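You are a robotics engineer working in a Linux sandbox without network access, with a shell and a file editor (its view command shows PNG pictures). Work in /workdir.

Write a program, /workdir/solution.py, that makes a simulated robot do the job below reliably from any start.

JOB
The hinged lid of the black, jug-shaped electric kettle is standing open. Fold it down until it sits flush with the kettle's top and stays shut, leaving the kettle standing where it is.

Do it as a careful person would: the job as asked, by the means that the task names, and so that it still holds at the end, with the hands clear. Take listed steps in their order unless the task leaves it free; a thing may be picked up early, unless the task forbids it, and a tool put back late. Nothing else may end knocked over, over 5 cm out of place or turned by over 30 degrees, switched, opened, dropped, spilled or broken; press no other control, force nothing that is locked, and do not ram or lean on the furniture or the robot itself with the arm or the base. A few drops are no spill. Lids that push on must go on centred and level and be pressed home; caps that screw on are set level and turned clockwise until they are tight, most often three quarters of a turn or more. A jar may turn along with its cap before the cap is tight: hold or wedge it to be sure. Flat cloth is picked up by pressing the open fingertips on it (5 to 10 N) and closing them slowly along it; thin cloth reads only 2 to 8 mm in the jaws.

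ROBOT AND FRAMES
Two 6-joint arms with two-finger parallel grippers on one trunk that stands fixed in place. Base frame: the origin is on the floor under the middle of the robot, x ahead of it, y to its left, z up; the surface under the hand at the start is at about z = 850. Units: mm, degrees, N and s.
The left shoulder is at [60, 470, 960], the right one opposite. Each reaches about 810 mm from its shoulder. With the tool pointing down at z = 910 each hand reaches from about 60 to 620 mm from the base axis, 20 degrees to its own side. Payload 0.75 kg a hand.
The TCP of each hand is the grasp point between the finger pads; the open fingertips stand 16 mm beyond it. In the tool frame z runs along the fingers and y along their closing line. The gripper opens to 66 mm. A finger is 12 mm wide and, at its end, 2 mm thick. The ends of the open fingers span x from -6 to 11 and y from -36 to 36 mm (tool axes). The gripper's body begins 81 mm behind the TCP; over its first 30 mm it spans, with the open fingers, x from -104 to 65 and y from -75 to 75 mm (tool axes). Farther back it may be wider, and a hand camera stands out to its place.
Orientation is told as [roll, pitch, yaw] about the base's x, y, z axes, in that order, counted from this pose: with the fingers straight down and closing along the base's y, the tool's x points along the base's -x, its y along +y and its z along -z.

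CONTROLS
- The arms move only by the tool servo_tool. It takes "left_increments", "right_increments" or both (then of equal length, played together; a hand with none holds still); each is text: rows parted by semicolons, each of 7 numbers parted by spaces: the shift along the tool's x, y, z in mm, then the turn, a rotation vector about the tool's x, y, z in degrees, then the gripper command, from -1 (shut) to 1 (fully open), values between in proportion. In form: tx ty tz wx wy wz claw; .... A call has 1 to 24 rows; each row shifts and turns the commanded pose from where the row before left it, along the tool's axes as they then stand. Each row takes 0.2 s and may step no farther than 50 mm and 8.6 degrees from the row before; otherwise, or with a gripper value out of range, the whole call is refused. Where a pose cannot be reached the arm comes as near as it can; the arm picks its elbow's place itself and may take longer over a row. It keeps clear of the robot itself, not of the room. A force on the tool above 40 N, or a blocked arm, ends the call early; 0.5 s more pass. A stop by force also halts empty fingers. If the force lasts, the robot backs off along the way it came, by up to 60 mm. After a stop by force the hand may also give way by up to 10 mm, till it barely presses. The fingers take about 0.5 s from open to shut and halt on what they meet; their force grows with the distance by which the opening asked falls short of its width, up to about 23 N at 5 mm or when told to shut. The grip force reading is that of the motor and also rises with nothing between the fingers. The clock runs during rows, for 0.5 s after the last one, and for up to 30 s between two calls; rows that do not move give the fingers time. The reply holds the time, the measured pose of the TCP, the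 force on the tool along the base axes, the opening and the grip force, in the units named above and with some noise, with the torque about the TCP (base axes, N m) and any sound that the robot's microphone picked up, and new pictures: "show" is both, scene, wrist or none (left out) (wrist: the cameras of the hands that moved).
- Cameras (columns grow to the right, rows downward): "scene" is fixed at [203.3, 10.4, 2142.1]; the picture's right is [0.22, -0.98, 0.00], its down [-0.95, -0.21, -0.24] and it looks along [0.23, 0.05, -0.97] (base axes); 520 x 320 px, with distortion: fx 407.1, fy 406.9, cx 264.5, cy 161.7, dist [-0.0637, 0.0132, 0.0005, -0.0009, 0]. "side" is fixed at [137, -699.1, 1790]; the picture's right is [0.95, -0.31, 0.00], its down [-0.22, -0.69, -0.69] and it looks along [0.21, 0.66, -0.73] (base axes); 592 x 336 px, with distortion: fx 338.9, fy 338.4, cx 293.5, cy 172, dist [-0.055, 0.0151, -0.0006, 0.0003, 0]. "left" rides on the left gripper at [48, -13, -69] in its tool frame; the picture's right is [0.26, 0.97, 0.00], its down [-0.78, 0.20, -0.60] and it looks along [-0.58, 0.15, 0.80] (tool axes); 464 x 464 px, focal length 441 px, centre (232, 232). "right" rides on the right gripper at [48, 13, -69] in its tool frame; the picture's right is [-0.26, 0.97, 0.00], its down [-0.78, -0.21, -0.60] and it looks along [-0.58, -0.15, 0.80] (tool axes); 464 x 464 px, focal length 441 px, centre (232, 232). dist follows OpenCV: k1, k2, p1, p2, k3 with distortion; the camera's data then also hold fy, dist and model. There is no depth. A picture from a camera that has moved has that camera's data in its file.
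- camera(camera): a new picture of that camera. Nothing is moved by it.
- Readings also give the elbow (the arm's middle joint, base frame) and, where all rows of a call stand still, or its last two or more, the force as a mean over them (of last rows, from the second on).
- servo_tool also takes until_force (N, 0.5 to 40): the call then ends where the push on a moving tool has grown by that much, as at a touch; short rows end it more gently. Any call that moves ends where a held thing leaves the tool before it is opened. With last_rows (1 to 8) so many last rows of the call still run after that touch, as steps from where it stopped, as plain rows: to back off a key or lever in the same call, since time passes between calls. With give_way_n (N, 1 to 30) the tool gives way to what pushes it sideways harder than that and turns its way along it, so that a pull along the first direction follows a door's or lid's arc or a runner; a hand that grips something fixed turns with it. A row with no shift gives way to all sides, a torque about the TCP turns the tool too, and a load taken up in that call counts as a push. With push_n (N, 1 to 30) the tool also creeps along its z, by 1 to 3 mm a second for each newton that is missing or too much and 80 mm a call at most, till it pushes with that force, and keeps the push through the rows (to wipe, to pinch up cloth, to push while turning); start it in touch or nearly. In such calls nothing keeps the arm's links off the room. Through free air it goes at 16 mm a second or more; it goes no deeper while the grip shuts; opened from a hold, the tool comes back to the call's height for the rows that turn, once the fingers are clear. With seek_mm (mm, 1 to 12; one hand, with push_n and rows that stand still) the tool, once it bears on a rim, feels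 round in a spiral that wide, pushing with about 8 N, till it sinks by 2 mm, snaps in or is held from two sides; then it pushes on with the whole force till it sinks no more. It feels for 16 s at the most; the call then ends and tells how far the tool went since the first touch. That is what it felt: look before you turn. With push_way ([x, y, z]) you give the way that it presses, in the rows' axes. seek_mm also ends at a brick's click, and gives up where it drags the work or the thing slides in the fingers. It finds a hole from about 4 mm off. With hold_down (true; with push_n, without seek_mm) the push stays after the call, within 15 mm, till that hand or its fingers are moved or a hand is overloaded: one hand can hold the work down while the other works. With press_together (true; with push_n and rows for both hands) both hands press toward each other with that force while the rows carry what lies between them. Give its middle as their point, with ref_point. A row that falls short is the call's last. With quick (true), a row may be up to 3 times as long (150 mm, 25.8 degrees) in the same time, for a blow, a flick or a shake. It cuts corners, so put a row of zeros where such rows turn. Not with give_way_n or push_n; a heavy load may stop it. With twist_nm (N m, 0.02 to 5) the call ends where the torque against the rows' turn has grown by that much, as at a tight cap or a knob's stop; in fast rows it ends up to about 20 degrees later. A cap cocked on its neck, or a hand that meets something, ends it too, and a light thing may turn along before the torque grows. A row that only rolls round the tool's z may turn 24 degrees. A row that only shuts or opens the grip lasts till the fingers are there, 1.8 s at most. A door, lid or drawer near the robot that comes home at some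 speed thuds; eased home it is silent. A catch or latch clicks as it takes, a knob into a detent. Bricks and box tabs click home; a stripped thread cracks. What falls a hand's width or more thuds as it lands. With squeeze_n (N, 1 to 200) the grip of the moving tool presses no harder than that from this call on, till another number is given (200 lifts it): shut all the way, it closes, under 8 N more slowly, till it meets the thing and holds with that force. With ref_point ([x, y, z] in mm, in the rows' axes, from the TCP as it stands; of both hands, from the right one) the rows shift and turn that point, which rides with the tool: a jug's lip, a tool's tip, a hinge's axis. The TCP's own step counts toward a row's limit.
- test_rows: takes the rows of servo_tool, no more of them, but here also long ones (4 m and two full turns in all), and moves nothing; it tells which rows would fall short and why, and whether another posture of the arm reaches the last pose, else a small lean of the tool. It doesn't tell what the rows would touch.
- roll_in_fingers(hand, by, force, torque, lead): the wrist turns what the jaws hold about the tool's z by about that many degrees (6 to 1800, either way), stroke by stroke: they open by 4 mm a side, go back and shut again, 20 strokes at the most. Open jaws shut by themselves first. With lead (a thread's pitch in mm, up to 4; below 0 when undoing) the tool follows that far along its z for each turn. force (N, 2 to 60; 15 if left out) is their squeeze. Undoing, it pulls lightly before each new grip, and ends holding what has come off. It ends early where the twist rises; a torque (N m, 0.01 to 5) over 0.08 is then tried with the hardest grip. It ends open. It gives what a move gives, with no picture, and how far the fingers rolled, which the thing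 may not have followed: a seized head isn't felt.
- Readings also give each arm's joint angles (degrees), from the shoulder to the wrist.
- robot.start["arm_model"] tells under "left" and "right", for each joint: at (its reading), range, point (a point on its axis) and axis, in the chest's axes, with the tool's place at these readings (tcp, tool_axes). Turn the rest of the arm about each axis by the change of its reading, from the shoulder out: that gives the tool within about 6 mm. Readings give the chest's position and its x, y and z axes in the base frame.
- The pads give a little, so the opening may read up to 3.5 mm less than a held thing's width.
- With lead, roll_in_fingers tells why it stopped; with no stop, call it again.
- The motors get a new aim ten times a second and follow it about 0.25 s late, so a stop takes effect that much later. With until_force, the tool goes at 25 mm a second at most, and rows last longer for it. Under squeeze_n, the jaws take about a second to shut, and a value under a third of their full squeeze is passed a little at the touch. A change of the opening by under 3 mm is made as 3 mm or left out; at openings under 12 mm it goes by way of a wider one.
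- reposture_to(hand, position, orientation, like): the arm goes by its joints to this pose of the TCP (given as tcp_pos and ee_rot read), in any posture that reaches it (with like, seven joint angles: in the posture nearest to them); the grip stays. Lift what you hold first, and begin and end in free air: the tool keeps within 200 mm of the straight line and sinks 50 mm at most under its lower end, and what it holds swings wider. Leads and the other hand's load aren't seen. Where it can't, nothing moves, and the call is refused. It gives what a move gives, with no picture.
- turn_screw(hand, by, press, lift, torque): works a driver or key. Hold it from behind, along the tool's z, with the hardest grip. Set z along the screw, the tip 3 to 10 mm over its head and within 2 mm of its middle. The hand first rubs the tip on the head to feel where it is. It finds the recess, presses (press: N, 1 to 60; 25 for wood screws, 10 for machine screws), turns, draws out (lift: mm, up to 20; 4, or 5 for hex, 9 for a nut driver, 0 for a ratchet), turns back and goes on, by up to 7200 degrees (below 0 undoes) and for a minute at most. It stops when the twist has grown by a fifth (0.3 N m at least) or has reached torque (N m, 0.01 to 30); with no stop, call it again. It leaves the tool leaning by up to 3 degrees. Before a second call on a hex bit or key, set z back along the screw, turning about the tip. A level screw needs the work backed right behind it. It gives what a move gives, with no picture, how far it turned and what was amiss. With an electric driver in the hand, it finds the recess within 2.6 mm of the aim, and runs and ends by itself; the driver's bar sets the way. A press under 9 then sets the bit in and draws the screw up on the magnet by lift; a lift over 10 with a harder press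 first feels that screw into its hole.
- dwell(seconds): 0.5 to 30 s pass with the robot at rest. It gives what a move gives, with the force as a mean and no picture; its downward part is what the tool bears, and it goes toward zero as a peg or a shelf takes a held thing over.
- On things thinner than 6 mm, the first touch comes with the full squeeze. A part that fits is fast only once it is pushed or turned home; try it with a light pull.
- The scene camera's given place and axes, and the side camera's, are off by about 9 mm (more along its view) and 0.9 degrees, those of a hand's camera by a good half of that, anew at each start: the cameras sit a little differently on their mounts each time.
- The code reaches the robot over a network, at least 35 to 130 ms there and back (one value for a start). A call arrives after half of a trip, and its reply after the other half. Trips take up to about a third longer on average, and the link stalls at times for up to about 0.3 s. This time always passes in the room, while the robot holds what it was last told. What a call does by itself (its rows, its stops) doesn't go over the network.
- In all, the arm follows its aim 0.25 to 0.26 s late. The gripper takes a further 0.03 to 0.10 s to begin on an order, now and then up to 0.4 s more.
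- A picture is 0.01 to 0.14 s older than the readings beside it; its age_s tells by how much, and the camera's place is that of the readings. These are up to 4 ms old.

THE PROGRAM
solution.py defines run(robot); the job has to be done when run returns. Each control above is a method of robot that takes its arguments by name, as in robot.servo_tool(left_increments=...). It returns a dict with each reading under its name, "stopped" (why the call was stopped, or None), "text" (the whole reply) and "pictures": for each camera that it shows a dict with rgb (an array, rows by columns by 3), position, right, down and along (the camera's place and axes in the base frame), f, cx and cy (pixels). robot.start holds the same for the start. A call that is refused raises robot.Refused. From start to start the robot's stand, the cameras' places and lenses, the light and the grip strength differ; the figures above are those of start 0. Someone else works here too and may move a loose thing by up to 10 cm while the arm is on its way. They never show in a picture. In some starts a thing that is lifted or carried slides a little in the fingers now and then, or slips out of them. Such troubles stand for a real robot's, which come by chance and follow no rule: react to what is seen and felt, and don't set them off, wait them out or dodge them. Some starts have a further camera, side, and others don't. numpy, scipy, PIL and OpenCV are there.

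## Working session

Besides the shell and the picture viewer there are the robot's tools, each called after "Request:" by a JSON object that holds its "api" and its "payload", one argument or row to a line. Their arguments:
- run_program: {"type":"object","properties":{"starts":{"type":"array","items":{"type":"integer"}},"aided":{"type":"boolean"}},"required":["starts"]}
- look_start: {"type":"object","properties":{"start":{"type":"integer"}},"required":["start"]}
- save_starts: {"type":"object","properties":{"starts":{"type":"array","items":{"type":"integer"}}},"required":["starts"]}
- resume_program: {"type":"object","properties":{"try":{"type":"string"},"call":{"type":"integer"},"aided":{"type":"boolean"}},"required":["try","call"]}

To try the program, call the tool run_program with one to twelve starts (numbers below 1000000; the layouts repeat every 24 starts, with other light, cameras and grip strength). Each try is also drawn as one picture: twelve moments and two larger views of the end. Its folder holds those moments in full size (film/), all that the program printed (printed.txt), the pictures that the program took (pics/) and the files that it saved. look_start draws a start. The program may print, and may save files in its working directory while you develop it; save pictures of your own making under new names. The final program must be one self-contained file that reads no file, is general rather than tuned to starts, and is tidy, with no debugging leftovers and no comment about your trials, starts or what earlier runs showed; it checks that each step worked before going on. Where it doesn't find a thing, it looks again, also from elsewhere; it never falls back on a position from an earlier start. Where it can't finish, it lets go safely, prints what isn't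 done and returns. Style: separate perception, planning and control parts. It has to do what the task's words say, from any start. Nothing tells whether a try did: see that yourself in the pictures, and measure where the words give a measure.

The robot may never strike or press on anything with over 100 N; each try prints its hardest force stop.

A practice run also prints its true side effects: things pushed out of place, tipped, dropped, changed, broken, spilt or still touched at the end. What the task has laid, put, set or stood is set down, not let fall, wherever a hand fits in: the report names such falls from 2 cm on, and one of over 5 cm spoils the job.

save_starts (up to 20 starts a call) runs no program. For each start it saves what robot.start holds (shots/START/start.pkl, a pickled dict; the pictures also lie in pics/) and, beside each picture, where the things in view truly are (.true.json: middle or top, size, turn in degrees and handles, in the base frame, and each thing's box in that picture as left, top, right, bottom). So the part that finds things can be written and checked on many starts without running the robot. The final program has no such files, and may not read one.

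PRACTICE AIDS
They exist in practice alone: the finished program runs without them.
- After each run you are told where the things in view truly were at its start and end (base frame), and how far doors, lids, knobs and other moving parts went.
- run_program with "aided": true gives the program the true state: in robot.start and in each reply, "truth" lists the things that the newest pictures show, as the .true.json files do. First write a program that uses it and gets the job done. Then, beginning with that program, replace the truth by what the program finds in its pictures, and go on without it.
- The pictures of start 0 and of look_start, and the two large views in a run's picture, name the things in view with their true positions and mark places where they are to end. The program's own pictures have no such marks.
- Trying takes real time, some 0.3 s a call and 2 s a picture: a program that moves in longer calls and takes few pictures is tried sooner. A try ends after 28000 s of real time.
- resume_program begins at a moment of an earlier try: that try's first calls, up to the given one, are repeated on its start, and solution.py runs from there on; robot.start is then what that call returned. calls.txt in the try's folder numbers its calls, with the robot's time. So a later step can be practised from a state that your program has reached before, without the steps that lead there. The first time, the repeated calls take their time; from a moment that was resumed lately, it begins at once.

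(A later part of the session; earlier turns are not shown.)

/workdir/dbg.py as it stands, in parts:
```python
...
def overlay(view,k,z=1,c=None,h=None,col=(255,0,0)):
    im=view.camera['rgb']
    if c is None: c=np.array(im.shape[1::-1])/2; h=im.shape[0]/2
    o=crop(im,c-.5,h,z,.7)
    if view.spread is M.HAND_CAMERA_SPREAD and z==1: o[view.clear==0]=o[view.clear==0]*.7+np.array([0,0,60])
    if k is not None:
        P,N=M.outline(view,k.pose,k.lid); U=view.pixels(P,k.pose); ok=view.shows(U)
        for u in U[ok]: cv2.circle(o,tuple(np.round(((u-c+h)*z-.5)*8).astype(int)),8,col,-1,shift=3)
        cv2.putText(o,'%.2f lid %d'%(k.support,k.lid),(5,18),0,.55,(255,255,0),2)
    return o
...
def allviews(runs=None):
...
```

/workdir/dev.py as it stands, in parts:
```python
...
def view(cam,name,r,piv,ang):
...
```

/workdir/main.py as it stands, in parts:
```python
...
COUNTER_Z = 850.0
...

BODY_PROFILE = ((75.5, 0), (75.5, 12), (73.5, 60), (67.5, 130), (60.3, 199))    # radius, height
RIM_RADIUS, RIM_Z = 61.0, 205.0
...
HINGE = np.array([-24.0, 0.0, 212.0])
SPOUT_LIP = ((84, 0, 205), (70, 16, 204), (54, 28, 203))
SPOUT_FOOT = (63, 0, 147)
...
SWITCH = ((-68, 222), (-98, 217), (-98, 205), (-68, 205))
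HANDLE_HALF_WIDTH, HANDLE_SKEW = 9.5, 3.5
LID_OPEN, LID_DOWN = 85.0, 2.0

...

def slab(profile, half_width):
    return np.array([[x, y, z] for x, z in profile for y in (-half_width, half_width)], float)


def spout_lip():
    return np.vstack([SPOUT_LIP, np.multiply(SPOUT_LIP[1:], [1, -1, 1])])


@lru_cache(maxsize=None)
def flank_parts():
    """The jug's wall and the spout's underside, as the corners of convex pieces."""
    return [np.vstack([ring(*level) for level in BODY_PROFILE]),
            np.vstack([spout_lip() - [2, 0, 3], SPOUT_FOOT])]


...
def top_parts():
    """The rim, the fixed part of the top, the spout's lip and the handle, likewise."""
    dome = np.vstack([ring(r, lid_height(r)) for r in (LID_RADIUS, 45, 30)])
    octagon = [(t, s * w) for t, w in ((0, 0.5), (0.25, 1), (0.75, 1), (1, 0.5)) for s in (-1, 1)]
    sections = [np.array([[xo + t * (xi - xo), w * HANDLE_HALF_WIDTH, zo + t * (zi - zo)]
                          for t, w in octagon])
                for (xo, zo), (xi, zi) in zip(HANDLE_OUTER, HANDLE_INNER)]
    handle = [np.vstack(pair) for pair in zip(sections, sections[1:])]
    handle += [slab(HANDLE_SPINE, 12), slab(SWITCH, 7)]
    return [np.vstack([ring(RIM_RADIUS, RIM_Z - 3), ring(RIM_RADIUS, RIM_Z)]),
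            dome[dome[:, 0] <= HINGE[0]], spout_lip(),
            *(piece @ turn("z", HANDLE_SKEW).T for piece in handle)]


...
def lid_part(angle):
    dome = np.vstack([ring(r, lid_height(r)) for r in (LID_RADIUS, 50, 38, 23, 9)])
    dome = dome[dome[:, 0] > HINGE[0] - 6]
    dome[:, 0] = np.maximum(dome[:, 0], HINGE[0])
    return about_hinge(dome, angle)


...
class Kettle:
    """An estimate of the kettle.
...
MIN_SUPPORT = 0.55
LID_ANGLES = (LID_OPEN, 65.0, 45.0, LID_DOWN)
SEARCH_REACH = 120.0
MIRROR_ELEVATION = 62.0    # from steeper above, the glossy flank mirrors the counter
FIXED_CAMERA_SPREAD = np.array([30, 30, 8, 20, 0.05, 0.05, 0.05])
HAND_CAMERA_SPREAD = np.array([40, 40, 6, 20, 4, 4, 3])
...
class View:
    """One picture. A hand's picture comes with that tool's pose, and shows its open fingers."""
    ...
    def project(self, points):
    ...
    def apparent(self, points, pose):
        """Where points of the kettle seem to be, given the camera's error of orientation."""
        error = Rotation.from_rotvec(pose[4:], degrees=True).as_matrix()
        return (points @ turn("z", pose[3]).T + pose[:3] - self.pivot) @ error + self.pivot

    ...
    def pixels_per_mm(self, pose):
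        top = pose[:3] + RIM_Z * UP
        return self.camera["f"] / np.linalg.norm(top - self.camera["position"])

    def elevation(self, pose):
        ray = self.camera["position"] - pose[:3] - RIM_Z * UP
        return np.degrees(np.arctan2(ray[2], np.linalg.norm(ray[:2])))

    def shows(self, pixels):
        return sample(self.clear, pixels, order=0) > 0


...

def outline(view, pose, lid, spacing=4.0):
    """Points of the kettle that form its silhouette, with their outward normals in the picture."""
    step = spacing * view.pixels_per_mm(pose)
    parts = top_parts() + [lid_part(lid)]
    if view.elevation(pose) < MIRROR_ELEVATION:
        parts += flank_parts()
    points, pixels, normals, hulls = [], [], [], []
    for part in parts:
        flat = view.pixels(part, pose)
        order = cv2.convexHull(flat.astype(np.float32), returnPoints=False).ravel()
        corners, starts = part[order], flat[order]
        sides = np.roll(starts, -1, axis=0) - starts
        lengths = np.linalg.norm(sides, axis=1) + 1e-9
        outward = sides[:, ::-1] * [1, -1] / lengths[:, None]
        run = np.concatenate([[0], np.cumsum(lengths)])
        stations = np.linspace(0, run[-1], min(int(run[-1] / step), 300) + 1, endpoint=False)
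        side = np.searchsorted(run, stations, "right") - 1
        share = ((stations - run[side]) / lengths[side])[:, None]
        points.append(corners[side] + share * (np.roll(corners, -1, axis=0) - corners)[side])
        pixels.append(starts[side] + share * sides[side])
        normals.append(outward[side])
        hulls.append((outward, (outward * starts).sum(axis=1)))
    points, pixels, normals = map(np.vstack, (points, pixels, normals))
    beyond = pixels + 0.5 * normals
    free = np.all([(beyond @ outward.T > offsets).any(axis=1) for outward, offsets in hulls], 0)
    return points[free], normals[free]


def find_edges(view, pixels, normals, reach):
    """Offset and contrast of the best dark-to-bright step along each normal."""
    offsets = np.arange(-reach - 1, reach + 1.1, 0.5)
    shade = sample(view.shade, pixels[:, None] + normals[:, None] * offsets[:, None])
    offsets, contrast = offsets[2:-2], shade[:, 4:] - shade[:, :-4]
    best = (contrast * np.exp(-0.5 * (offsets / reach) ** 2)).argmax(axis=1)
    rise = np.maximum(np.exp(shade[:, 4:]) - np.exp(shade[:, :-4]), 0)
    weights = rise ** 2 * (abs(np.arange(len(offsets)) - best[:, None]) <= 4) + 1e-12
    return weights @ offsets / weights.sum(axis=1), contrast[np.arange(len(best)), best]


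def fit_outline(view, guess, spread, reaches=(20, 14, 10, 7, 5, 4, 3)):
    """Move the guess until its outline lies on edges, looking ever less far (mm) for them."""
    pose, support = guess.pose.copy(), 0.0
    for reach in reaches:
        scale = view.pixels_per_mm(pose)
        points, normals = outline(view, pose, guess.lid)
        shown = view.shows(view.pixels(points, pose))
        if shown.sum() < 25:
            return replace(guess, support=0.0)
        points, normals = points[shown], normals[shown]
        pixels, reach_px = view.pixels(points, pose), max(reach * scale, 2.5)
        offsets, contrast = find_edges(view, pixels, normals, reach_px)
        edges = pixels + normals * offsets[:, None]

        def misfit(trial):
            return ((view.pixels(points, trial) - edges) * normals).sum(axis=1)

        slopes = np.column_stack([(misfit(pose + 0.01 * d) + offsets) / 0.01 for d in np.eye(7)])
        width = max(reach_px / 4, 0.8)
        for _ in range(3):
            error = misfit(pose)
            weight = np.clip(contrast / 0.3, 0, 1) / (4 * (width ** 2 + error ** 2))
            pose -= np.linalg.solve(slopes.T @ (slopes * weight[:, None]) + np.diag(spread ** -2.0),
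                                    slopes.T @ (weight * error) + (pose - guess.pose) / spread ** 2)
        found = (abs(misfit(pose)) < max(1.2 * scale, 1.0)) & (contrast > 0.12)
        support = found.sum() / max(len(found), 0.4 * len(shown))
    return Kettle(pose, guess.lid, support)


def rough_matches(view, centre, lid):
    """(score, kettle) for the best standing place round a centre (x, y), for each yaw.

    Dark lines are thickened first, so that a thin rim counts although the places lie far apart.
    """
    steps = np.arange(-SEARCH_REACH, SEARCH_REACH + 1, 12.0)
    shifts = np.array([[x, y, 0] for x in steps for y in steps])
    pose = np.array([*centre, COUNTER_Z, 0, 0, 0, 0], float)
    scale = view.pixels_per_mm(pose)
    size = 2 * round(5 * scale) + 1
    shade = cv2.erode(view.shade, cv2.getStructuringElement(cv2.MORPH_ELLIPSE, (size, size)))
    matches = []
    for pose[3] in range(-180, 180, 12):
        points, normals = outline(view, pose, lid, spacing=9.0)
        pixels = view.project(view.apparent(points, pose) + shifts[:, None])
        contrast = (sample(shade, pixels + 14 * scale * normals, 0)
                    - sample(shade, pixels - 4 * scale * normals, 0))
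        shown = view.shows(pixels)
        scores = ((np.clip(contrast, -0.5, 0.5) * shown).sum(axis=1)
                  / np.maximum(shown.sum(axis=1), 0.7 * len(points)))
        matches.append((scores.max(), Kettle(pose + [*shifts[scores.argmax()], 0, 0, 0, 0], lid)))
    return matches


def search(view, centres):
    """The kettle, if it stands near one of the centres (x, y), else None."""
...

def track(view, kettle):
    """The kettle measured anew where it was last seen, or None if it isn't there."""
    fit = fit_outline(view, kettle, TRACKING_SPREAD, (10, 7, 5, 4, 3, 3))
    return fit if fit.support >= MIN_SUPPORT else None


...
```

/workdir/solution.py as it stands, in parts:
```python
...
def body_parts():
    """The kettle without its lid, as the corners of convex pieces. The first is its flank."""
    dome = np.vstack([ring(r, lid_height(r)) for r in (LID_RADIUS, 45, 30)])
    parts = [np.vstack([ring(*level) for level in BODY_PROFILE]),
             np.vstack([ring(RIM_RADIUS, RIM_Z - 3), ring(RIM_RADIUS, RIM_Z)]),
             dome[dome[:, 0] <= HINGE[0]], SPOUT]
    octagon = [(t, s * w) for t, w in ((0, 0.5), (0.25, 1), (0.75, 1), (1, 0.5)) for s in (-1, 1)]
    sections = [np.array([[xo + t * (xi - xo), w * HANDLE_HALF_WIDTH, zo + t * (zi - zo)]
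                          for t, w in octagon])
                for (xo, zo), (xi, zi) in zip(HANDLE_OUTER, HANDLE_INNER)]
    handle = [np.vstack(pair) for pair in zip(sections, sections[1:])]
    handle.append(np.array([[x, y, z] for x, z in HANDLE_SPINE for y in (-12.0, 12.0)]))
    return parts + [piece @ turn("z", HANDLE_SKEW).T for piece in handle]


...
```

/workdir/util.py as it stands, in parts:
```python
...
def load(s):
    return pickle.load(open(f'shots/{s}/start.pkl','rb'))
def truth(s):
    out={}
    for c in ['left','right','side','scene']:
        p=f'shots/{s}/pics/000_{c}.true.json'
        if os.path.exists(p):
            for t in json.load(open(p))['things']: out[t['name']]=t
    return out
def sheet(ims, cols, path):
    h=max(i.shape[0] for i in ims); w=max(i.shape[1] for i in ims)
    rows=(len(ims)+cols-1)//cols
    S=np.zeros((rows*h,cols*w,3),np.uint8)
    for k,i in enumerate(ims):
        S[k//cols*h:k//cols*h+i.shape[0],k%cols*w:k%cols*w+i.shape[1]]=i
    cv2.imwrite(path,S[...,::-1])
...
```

View /workdir/v/a.png

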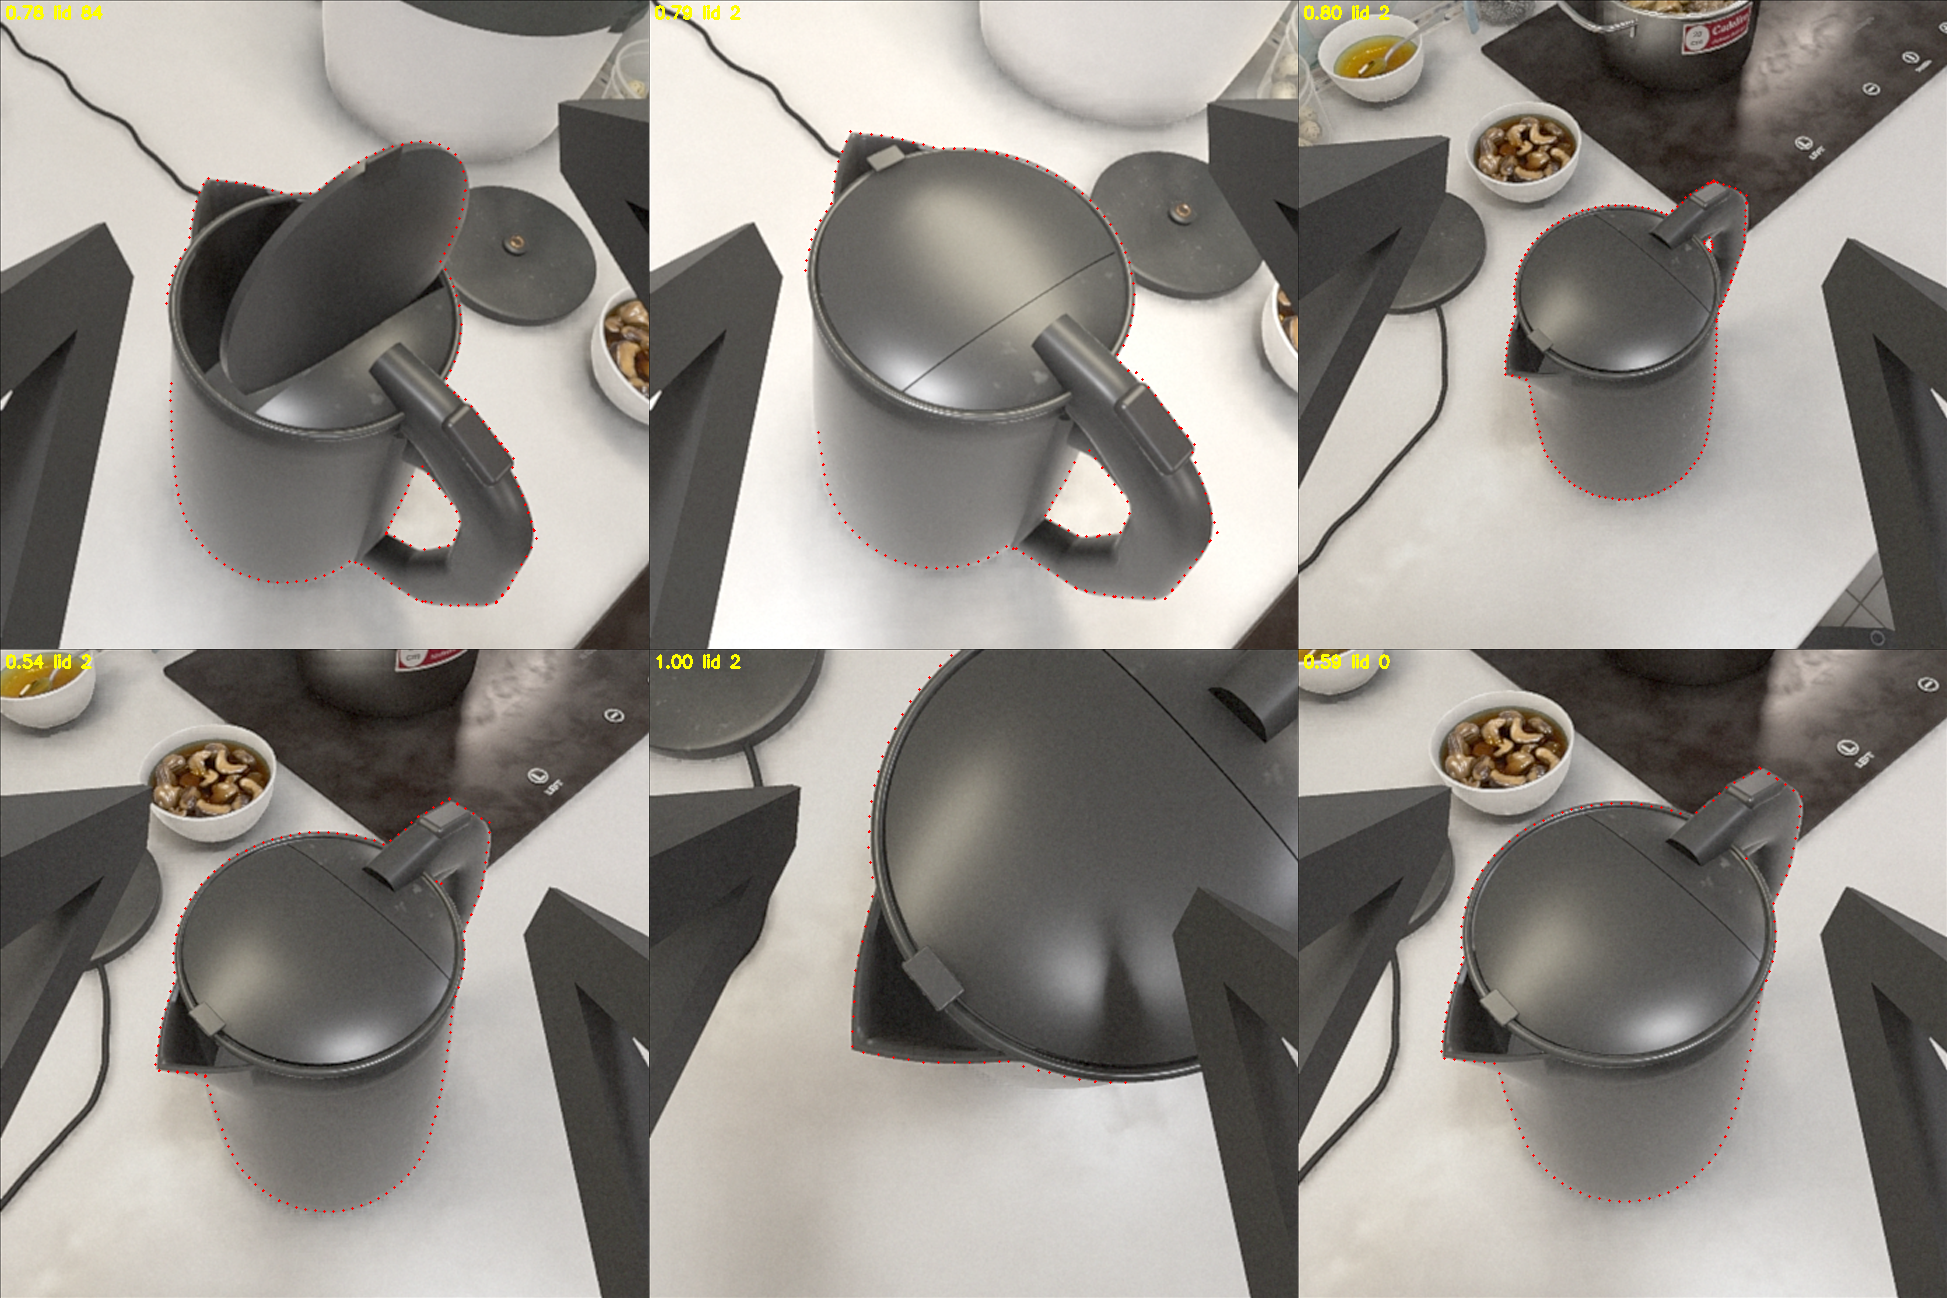

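```bash
cd /workdir && python - <<'E'
s=open('main.py').read()
old=s[s.index('BODY_PROFILE = '):s.index('LID_OPEN, LID_DOWN =')]
s=s.replace(old,'''BODY_PROFILE = ((75, 0), (74.5, 12), (72.2, 60), (66.5, 130), (59, 199))    # radius, height
RIM_RADIUS, RIM_Z = 61.2, 205.0
LID_RADIUS, LID_EDGE_Z, LID_RISE = 57.7, 205.5, 7.5
HINGE = np.array([-24.0, 0.0, 212.0])
SPOUT_LIP = np.array([[55, 27.4, 204.3], [71.4, 14.5, 204.7], [84, 0, 204.8],
                      [71.4, -14.5, 204.7], [55, -27.4, 204.3]])
SPOUT_FOOT = (58, 0, 149)
HANDLE_OUTER = ((-45, 218), (-94, 215), (-124, 182), (-136, 126), (-129, 79), (-121, 50), (-80, 4))
HANDLE_INNER = ((-45, 201), (-66, 178), (-98, 174), (-109, 125), (-102, 89), (-97, 65), (-73, 40))
HANDLE_SPINE = ((-79, 18), (-66, 190), (-50, 190), (-50, 18))
HANDLE_HALF_WIDTH, HANDLE_SKEW = 9.8, 4.0
''')
old=s[s.index('def slab('):s.index('@lru_cache(maxsize=None)\ndef flank_parts')]
s=s.replace(old,'')
s=s.replace("spout_lip()","SPOUT_LIP")
s=s.replace("    handle += [slab(HANDLE_SPINE, 12), slab(SWITCH, 7)]\n","    handle.append(np.array([[x, y, z] for x, z in HANDLE_SPINE for y in (-12.0, 12.0)]))\n")
old=s[s.index('def outline('):s.index('def find_edges')]
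s=s.replace(old,'''def outline(view, pose, lid, spacing=4.0):
    """Points of the kettle that form its silhouette, their outward normals in the picture, and
    which of them are firm: the glossy flank mirrors the counter, from steeply above so much that
    it is left out.
    """
    step = spacing * view.pixels_per_mm(pose)
    parts = [(part, True) for part in top_parts() + [lid_part(lid)]]
    if view.elevation(pose) < MIRROR_ELEVATION:
        parts += [(part, False) for part in flank_parts()]
    samples, hulls = [], []
    for part, firm in parts:
        flat = view.pixels(part, pose)
        order = cv2.convexHull(flat.astype(np.float32), returnPoints=False).ravel()
        corners, starts = part[order], flat[order]
        sides = np.roll(starts, -1, axis=0) - starts
        lengths = np.linalg.norm(sides, axis=1) + 1e-9
        outward = sides[:, ::-1] * [1, -1] / lengths[:, None]
        run = np.concatenate([[0], np.cumsum(lengths)])
        stations = np.linspace(0, run[-1], min(int(run[-1] / step), 300) + 1, endpoint=False)
        side = np.searchsorted(run, stations, "right") - 1
        share = ((stations - run[side]) / lengths[side])[:, None]
        samples.append((corners[side] + share * (np.roll(corners, -1, axis=0) - corners)[side],
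                        starts[side] + share * sides[side], outward[side], [firm] * len(side)))
        hulls.append((outward, (outward * starts).sum(axis=1)))
    points, pixels, normals, firm = map(np.concatenate, zip(*samples))
    beyond = pixels + 0.5 * normals
    free = np.all([(beyond @ outward.T > offsets).any(axis=1) for outward, offsets in hulls], 0)
    return points[free], normals[free], firm[free]


''')
s=s.replace("MIRROR_ELEVATION = 62.0    # from steeper above, the glossy flank mirrors the counter","MIRROR_ELEVATION = 67.0")
s=s.replace("        points, normals = outline(view, pose, guess.lid)","        points, normals, firm = outline(view, pose, guess.lid)")
s=s.replace("support = found.sum() / max(len(found), 0.4 * len(shown))","support = found[firm[shown]].sum() / max(firm[shown].sum(), 0.4 * firm.sum())")
s=s.replace("points, normals = outline(view, pose, lid, spacing=9.0)","points, normals, _ = outline(view, pose, lid, spacing=9.0)")
open('main.py','w').write(s)
E
sed -i 's/P,N=M.outline/P,N,_=M.outline/' dbg.py
cat > t4.py <<'E'
from dbg import *
import sys,time
from multiprocessing import Pool
if len(sys.argv)>1: exec(sys.argv[1])
V=[v for v in allviews() if v.name!='scene' and v.truth and v.what=='search']
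def f(i):
    v=V[i]; rng=np.random.default_rng(i); c=v.true[:2]+rng.uniform(-70,70,2); t=time.time()
    m=sorted(M.rough_matches(v,c,85. if v.ang>10 else 2.),key=lambda x:-x[0])
    good=[abs(k.pose[3]-90)<20 and np.linalg.norm(k.pose[:2]-v.true[:2])<70 for _,k in m]
    k=M.search(v,[c])
    return i,good.index(True) if any(good) else -1,k,time.time()-t
with Pool(4) as p: R=p.map(f,range(len(V)))
E={}
for i,rank,k,t in R:
    v=V[i]
    if k is None: print(v.run,v.name,v.ang,'rank',rank,None); continue
    e=k.pose-v.true
    if rank>1 or k.support<.7 or abs(e[3])>4 or abs(e[:3]).max()>18 or (k.lid>10)!=(v.ang>10): print(v.run,v.name,v.ang,'rank',rank,e.round(1),k.lid,round(k.support,2))
    E.setdefault(v.name,[]).append([*e,k.support,t])
for n in E: print(n,np.mean(E[n],0).round(2),np.std(E[n],0).round(2))
E
nproc; export OMP_NUM_THREADS=1 OPENBLAS_NUM_THREADS=1; python t4.py; python t4.py M.MIRROR_ELEVATION=45
```

```text
2
009_start0 left 2.7 rank 1 None
009_start0 left -0.0 rank 5 None
009_start1 left 2.6 rank 0 [-4.6  0.  10.7  1.9  2.5 -0.4 -0.2] 2.0 0.67
009_start1 left -0.0 rank 2 [-4.6 -0.4  9.5  2.   2.2 -0.1  0. ] 2.0 0.74
009_start2 left 2.7 rank 4 None
009_start2 left -0.0 rank 5 None
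010_start4 left 2.7 rank 9 None
010_start4 left -0.0 rank 1 [-3.  -4.5  9.3 -0.8 -0.6  0.5 -0.1] 2.0 0.67
010_start5 left 2.7 rank 2 [-11.6 -11.3  -0.8  -2.2  -3.5   3.9  -0.2] 2.0 0.74
010_start5 left -0.0 rank 2 None
010_start6 left 2.6 rank -1 None
010_start6 left -0.0 rank 20 None
010_start7 left 2.6 rank 2 None
010_start7 left -0.0 rank 6 None
010_start8 left 2.6 rank 2 [-7.8 -0.9 10.1 -0.4 -1.   3.3 -0.1] 2.0 0.68
010_start8 left -0.0 rank 2 [-7.9 -1.7  9.7 -0.4 -1.3  3.3  0.2] 2.0 0.76
right [-0.24  1.44  3.56 -0.56 -1.08 -1.35  0.03  0.89  2.52] [6.61 7.09 5.8  1.56 3.8  3.97 0.23 0.03 0.49]
left [-2.29 -2.62  4.32 -0.05 -0.54  1.33  0.12  0.74  2.38] [5.39 4.54 7.03 1.23 2.23 1.84 0.26 0.04 0.51]
009_start0 right 84.8 rank 2 [10.  -6.   9.6 -3.3 -5.7 -7.3  0.2] 2.0 0.68
009_start0 left 2.7 rank -1 None
009_start0 left -0.0 rank 5 [ 8.3 -0.1  0.1 68.9  4.7 -0.6 -0.1] 2.0 0.56
009_start1 right 2.6 rank 0 [-3.2 20.3  2.4  0.2  5.   2.1  0. ] 2.0 0.67
009_start1 left 2.6 rank 0 [ 3.4 -5.7 13.3  2.1  1.2 -2.4 -0.2] 2.0 0.68
009_start1 left -0.0 rank 3 [ 3.  -3.9 13.4  2.7  1.5 -2.6 -0. ] 2.0 0.7
009_start2 left 2.7 rank 0 [24.6 -3.4 -4.1  0.4 -4.4 -1.2  0.2] 2.0 0.67
009_start2 left 2.7 rank 7 None
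009_start2 left -0.0 rank 5 None
010_start3 right 84.8 rank 0 [ 3.   2.   5.7 -0.8 -1.2 -3.1 -0. ] 85.0 0.69
010_start3 left 2.7 rank 2 [ 13.6 -12.2   4.6  -1.   -1.5  -0.2   0.1] 2.0 0.65
010_start3 left 2.7 rank 2 [  9.9 -11.6   8.   -0.   -2.4  -0.6   0.1] 2.0 0.68
010_start3 left -0.0 rank -1 [   5.8  -12.8   -5.6 -263.4   -1.8    2.1    0.3] 45.0 0.56
010_start4 right 84.8 rank 0 [-13.3   9.8  10.4   1.6   5.    5.8  -0.1] 85.0 0.69
010_start4 right 2.7 rank 0 [-12.6  18.9  11.    0.6   7.2   6.2  -0.1] 2.0 0.79
010_start4 left 2.7 rank 5 None
010_start4 left 2.7 rank 3 [  3.7 -12.6  11.9  -0.9  -2.5  -1.   -0.2] 45.0 0.66
010_start4 left -0.0 rank 1 [ 5.1 -7.7 12.9 -0.1 -1.1 -2.1 -0.1] 2.0 0.68
010_start5 left 2.7 rank 0 [  5.7 -15.9   4.   -0.1  -4.3   1.3   0.3] 2.0 0.61
010_start5 left 2.7 rank 2 [ -1.1 -16.3   5.4  -1.   -4.7   0.7  -0.3] 2.0 0.71
010_start5 left -0.0 rank 3 [ -3.7 -14.1   2.1  -1.4  -4.    1.3  -0.1] 2.0 0.68
010_start6 left 2.6 rank 0 [18.1 -9.5 -7.8 -0.  -1.5 -1.8  0.1] 2.0 0.76
010_start6 left 2.6 rank -1 None
010_start6 left -0.0 rank -1 None
010_start7 right 84.8 rank 0 [-4.9  4.7 12.7 -0.6 -3.7 -1.6  0.5] 85.0 0.7
010_start7 right 84.8 rank 0 [-3.9 11.  12.5 -2.4 -1.7 -1.1 -0.1] 2.0 0.71
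010_start7 left 2.6 rank 2 None
010_start7 left -0.0 rank 9 None
010_start8 right 84.8 rank 1 [ 8.7  2.6 -2.3 -3.9 -3.7 -6.6  0.2] 2.0 0.69
010_start8 right 2.6 rank 0 [ 8.9  1.4 -2.2 -4.5 -3.7 -6.5  0.1] 2.0 0.76
010_start8 left 2.6 rank 0 [ 2.5 -8.6  6.5 -0.9 -1.9  2.5  0.2] 2.0 0.69
010_start8 left 2.6 rank 0 [ 2.2 -5.7 16.   0.7 -2.2  0.1 -0.1] 2.0 0.69
010_start8 left -0.0 rank 2 [ 1.8 -7.  17.2  0.9 -3.  -0.5  0.1] 2.0 0.74
right [ 0.51  5.2   3.6  -0.91 -0.14 -1.33  0.07  0.72  2.28] [6.95 7.46 5.85 1.68 3.77 4.06 0.24 0.03 0.43]
left [  7.09  -8.75   5.6  -10.15  -1.36  -0.63   0.     0.68   2.04] [6.640e+00 4.330e+00 7.300e+00 6.163e+01 2.670e+00 1.620e+00 2.000e-01
 5.000e-02 4.700e-01]
```

```bash
cd /workdir && cat > t5.py <<'E'
from dbg import *
V=[v for v in allviews() if v.name!='scene' and v.truth and v.what=='search']
ims=[]
for i,v in enumerate(V):
    if (v.run,v.name) in (('009_start0','left'),('010_start5','left'),('010_start6','left'),('010_start7','left')) and i%6==4:
        rng=np.random.default_rng(i); c=v.true[:2]+rng.uniform(-70,70,2)
        m=sorted(M.rough_matches(v,c,2.),key=lambda x:-x[0])
        good=[k for _,k in m if abs(k.pose[3]-90)<20]
        print([(round(float(a),2),k.pose[[0,1,3]].astype(int).tolist()) for a,k in m[:8]])
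        f=M.fit_outline(v,good[0],v.spread); v.spread=None
        ims+=[overlay(v,m[0][1]),overlay(v,good[0]),overlay(v,f)]
sheet(ims,3,'v/a.png')
E
python t5.py
```

```text
[(0.31, [522, 38, -156]), (0.29, [522, 38, 108]), (0.29, [522, 38, 60]), (0.28, [522, 38, 156]), (0.27, [594, 26, 24]), (0.27, [522, 38, 168]), (0.26, [522, 38, 120]), (0.26, [522, 38, -144])]
[(0.35, [510, 3, 120]), (0.34, [510, 3, -156]), (0.33, [510, 3, 84]), (0.31, [510, 3, 72]), (0.31, [510, 3, -12]), (0.3, [510, 3, 0]), (0.3, [510, 3, 108]), (0.3, [510, 3, 132])]
[(0.27, [516, 64, -168]), (0.27, [588, -19, -84]), (0.26, [516, 64, -144]), (0.26, [588, -19, 96]), (0.26, [588, -7, 108]), (0.25, [588, -7, -72]), (0.25, [588, -7, 132]), (0.25, [588, -7, 168])]
[(0.3, [626, -48, -72]), (0.29, [614, -48, -84]), (0.29, [554, 23, 108]), (0.28, [554, 23, -156]), (0.28, [554, 23, 156]), (0.27, [554, 23, -180]), (0.27, [566, 11, 168]), (0.26, [554, 11, -60])]
```

View /workdir/v/a.png

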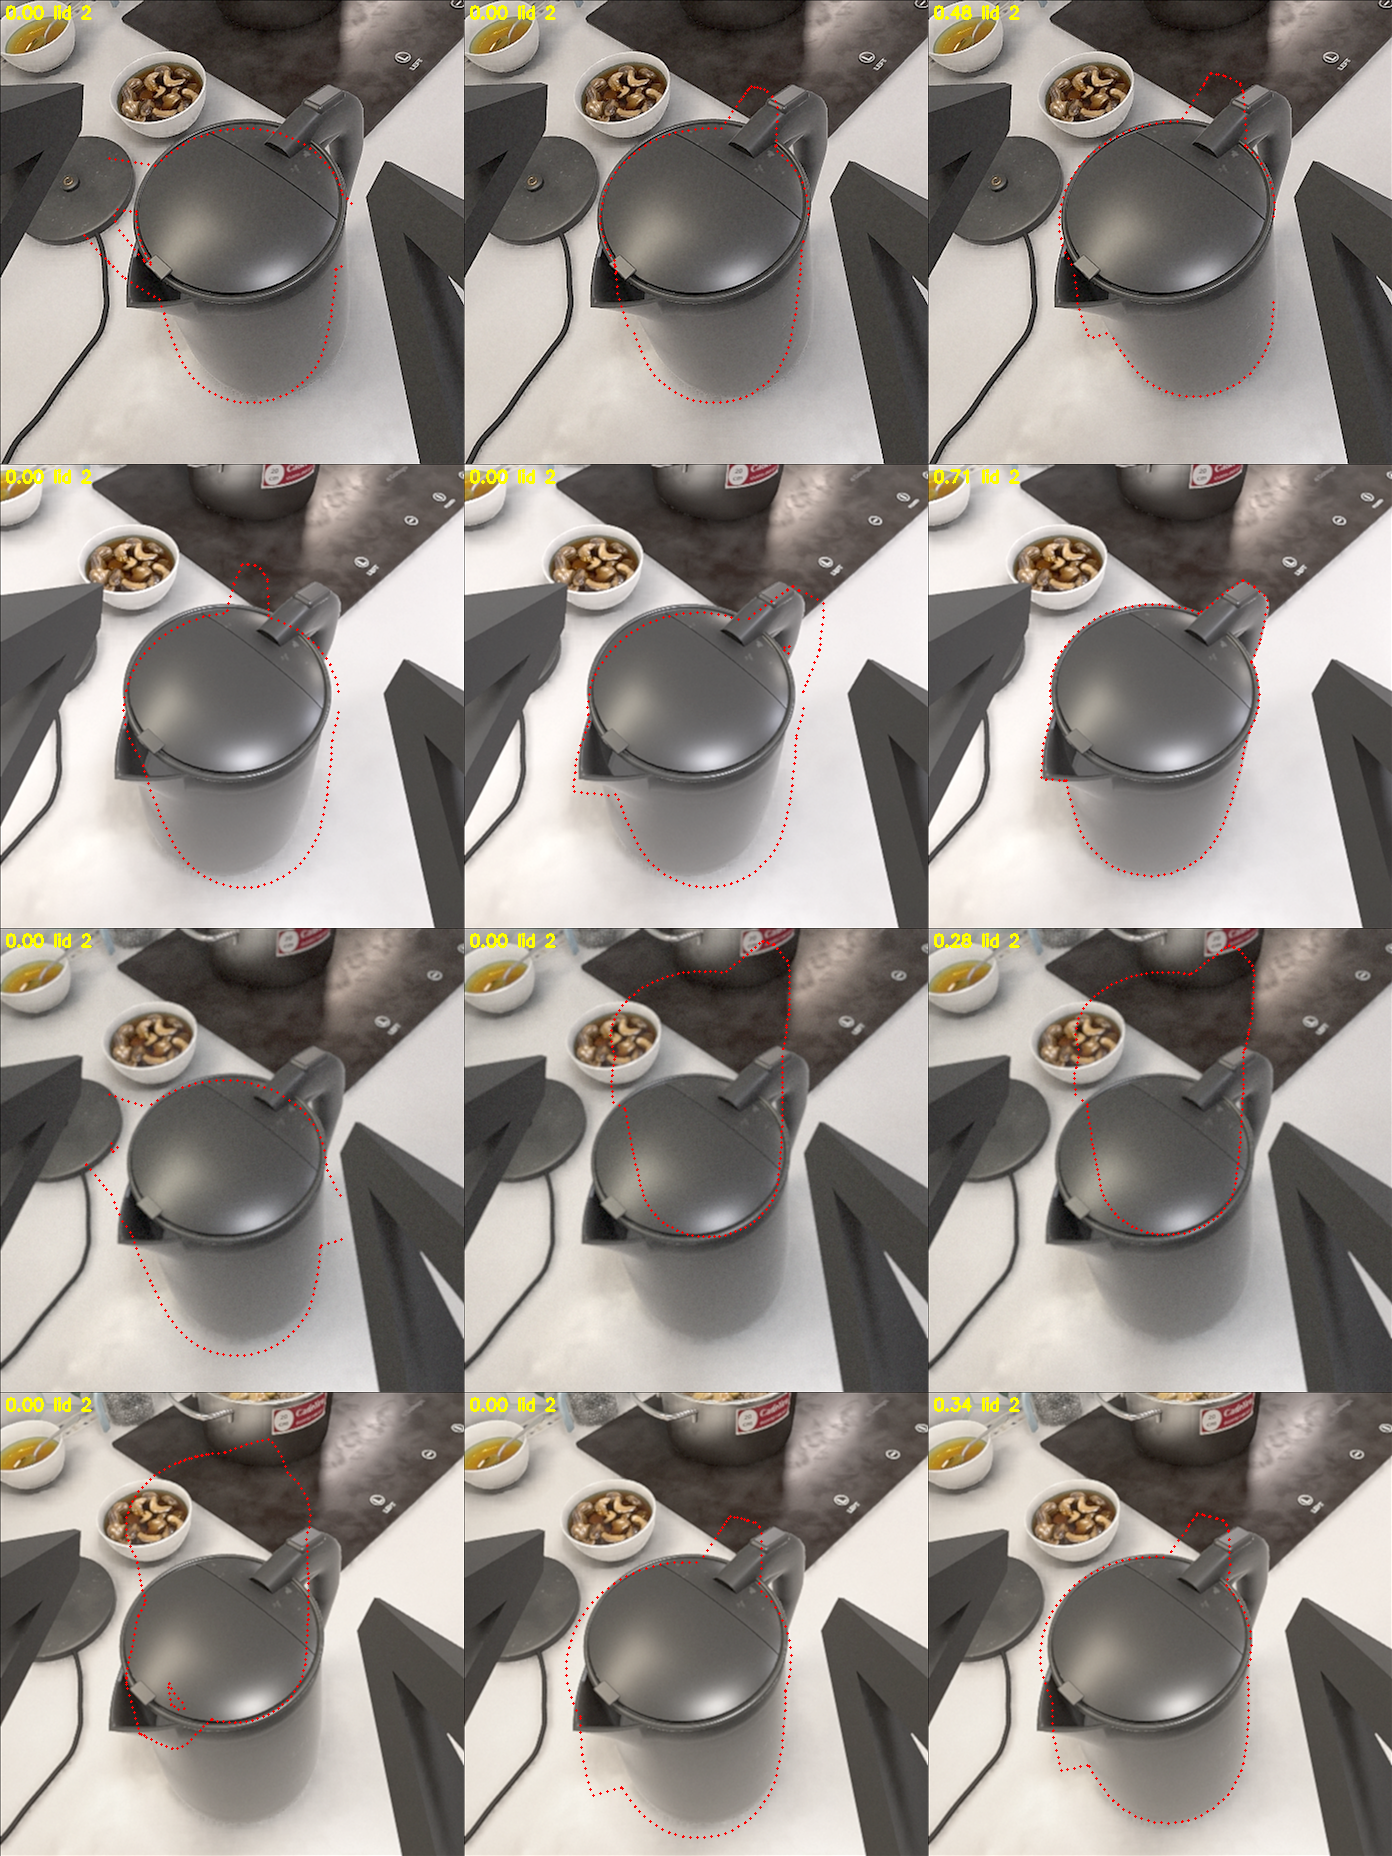

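```bash
cd /workdir && cp main.py main_v1.py && python - <<'E'
s=open('main.py').read()
old=s[s.index('def rough_matches'):s.index('def track(')]
new='''def direction_bin(vectors):
    angles = np.arctan2(vectors[..., 1], vectors[..., 0])
    return np.round(angles / (2 * np.pi) * DIRECTIONS).astype(int) % DIRECTIONS


def nearby_edges(view, reach):
    """For each direction and pixel, the strength of the edges that face that way within reach."""
    slope = np.stack(np.gradient(view.shade)[::-1], axis=-1)
    strength = np.clip(np.linalg.norm(slope, axis=-1) / EDGE_SLOPE, 0, 1) ** 2 * view.clear
    bins = direction_bin(slope)
    disc = cv2.getStructuringElement(cv2.MORPH_ELLIPSE, (2 * round(reach) + 1,) * 2)
    return np.array([cv2.dilate(strength * ((bins - k + 1) % DIRECTIONS <= 2), disc)
                     for k in range(DIRECTIONS)])


def rough_matches(view, centre, lid):
    """(score, kettle) for the best standing place round a centre (x, y), for each yaw."""
    steps = np.arange(-SEARCH_REACH, SEARCH_REACH + 1, 10.0)
    shifts = np.array([[x, y, 0] for x in steps for y in steps])
    pose = np.array([*centre, COUNTER_Z, 0, 0, 0, 0], float)
    edges = nearby_edges(view, DILATE * view.pixels_per_mm(pose))
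    matches = []
    for pose[3] in range(-180, 180, 10):
        points, normals, firm = outline(view, pose, lid, spacing=8.0)
        pixels = view.project(view.apparent(points, pose) + shifts[:, None])
        columns, rows = np.clip(pixels, 0, np.array(edges.shape[:0:-1]) - 1).astype(int).T
        weights = np.where(firm, 1.0, FLANK_WEIGHT)
        shown = weights @ view.clear[rows, columns]
        scores = (weights @ (edges[direction_bin(normals)[:, None], rows, columns] * view.clear[rows, columns])
                  / np.maximum(shown, 0.8 * weights.sum()))
        matches.append((scores.max(), Kettle(pose + [*shifts[scores.argmax()], 0, 0, 0, 0], lid)))
    return matches


def search(view, centres):
    """The kettle, if it stands near one of the centres (x, y), else None."""
    centres = [c for c in centres if view.shows(view.project(
        np.array([[c[0] + dx, c[1] + dy, COUNTER_Z + RIM_Z / 2]
                  for dx in (-SEARCH_REACH, 0, SEARCH_REACH)
                  for dy in (-SEARCH_REACH, 0, SEARCH_REACH)]))).any()]
    fits = []
    for lid in (LID_OPEN, LID_DOWN):
        matches = [match for centre in centres for match in rough_matches(view, centre, lid)]
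        matches.sort(key=lambda match: -match[0])
        fits += [fit_outline(view, kettle, view.spread) for _, kettle in matches[:5]]
    if not fits:
        return None
    best = max(fits, key=lambda kettle: kettle.support)
    best = max((fit_outline(view, replace(best, lid=lid), view.spread, (5, 4, 3))
                for lid in LID_ANGLES), key=lambda kettle: kettle.support)
    return best if best.support >= MIN_SUPPORT else None


'''
s=s.replace(old,new)
s=s.replace("SEARCH_REACH = 120.0\n","SEARCH_REACH = 120.0\nDIRECTIONS, EDGE_SLOPE, DILATE, FLANK_WEIGHT = 36, 0.2, 6.0, 0.3\n")
open('main.py','w').write(s)
E
cat > t6.py <<'E'
from dbg import *
import sys,time
from multiprocessing import Pool
V=[v for v in allviews() if v.name!='scene' and v.truth and v.what=='search']
for s in sorted(os.listdir('shots'))[::2]:
    d=load(s); l=truth(s)['kettle lid']
    v=M.View(d['pictures']['scene']); v.name='scene'; v.true=np.array([l['pivot'][0],l['pivot'][1]+24,847,90,0,0,0.]); v.ang=84.8; V.append(v)
def f(i):
    v=V[i]; rng=np.random.default_rng(i); cs=[v.true[:2]+rng.uniform(-70,70,2)] if v.name!='scene' else M.COUNTER_CELLS
    m=sorted([x for c in cs for x in M.rough_matches(v,c,85. if v.ang>10 else 2.)],key=lambda x:-x[0])
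    good=np.array([abs(k.pose[3]-90)<16 and np.linalg.norm(k.pose[:2]-v.true[:2])<75 for _,k in m]); sc=np.array([a for a,_ in m])
    return (good.argmax(),sc[good].max()-sc[~good].max()) if good.any() else (99,-1)
for a in sys.argv[1:]:
    exec(a); t=time.time()
    with Pool(2) as p: R=np.array(p.map(f,range(len(V))))
    N=np.array([v.name for v in V])
    print(a,*[(n,'maxrank',int(R[N==n,0].max()),'n>0',int((R[N==n,0]>0).sum()),'margin',R[N==n,1].mean().round(3).item(),R[N==n,1].min().round(3).item()) for n in ('right','left','scene')],round(time.time()-t),flush=True)
E
export OMP_NUM_THREADS=1 OPENBLAS_NUM_THREADS=1; python t6.py pass M.EDGE_SLOPE=.12 "M.EDGE_SLOPE=.3" "M.EDGE_SLOPE=.2;M.DILATE=8"
```

```text
pass ('right', 'maxrank', 2, 'n>0', 1, 'margin', 0.147, -0.025) ('left', 'maxrank', 99, 'n>0', 11, 'margin', 0.002, -1.0) ('scene', 'maxrank', 0, 'n>0', 0, 'margin', 0.351, 0.256) 47
M.EDGE_SLOPE=.12 ('right', 'maxrank', 2, 'n>0', 1, 'margin', 0.136, -0.051) ('left', 'maxrank', 5, 'n>0', 10, 'margin', 0.052, -0.063) ('scene', 'maxrank', 0, 'n>0', 0, 'margin', 0.343, 0.261) 44
M.EDGE_SLOPE=.3 ('right', 'maxrank', 1, 'n>0', 1, 'margin', 0.128, -0.03) ('left', 'maxrank', 99, 'n>0', 13, 'margin', -0.017, -1.0) ('scene', 'maxrank', 0, 'n>0', 0, 'margin', 0.322, 0.248) 44
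M.EDGE_SLOPE=.2;M.DILATE=8 ('right', 'maxrank', 1, 'n>0', 1, 'margin', 0.137, -0.006) ('left', 'maxrank', 99, 'n>0', 12, 'margin', -0.01, -1.0) ('scene', 'maxrank', 0, 'n>0', 0, 'margin', 0.325, 0.219) 48
```

```bash
cd /workdir && cat > t5.py <<'E'
from dbg import *
M.EDGE_SLOPE=.15
V=[v for v in allviews() if v.name!='scene' and v.truth and v.what=='search']
ims=[]
for i,v in enumerate(V):
    if v.name=='left' and len(ims)<12:
        rng=np.random.default_rng(i); c=v.true[:2]+rng.uniform(-70,70,2)
        m=sorted(M.rough_matches(v,c,2.),key=lambda x:-x[0])
        good=[k for _,k in m if abs(k.pose[3]-90)<16]
        if good[0] is m[0][1]: continue
        print([(round(float(a),2),k.pose[[0,1,3]].astype(int).tolist()) for a,k in m[:6]])
        v.spread=None
        ims+=[overlay(v,m[0][1]),overlay(v,good[0])]
sheet(ims,4,'v/a.png')
E
python t5.py
```

```text
[(0.79, [532, 30, 160]), (0.78, [532, 30, 170]), (0.77, [532, 30, 150]), (0.73, [522, 30, 90]), (0.73, [532, 30, 140]), (0.69, [532, 30, -180])]
[(0.84, [532, 32, 160]), (0.83, [532, 32, 170]), (0.83, [532, 32, 150]), (0.82, [532, 32, -180]), (0.8, [532, 32, -170]), (0.79, [522, 42, 90])]
[(0.72, [619, -90, -180]), (0.72, [619, -90, 170]), (0.69, [649, -90, 80]), (0.68, [609, -80, 120]), (0.68, [529, 19, 150]), (0.67, [619, -80, 90])]
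[(0.71, [528, 21, 150]), (0.66, [538, 31, 140]), (0.65, [538, 41, 80]), (0.63, [518, 21, 160]), (0.62, [578, -58, -90]), (0.61, [598, -28, 90])]
[(0.77, [579, -7, 160]), (0.75, [579, -7, 150]), (0.75, [579, -7, -170]), (0.74, [579, -7, -180]), (0.73, [579, -7, 170]), (0.66, [569, -7, 90])]
[(0.78, [522, 56, 160]), (0.73, [522, 56, 90]), (0.72, [522, 56, 170]), (0.71, [522, 56, -180]), (0.69, [522, 56, 150]), (0.66, [522, 56, -170])]
```

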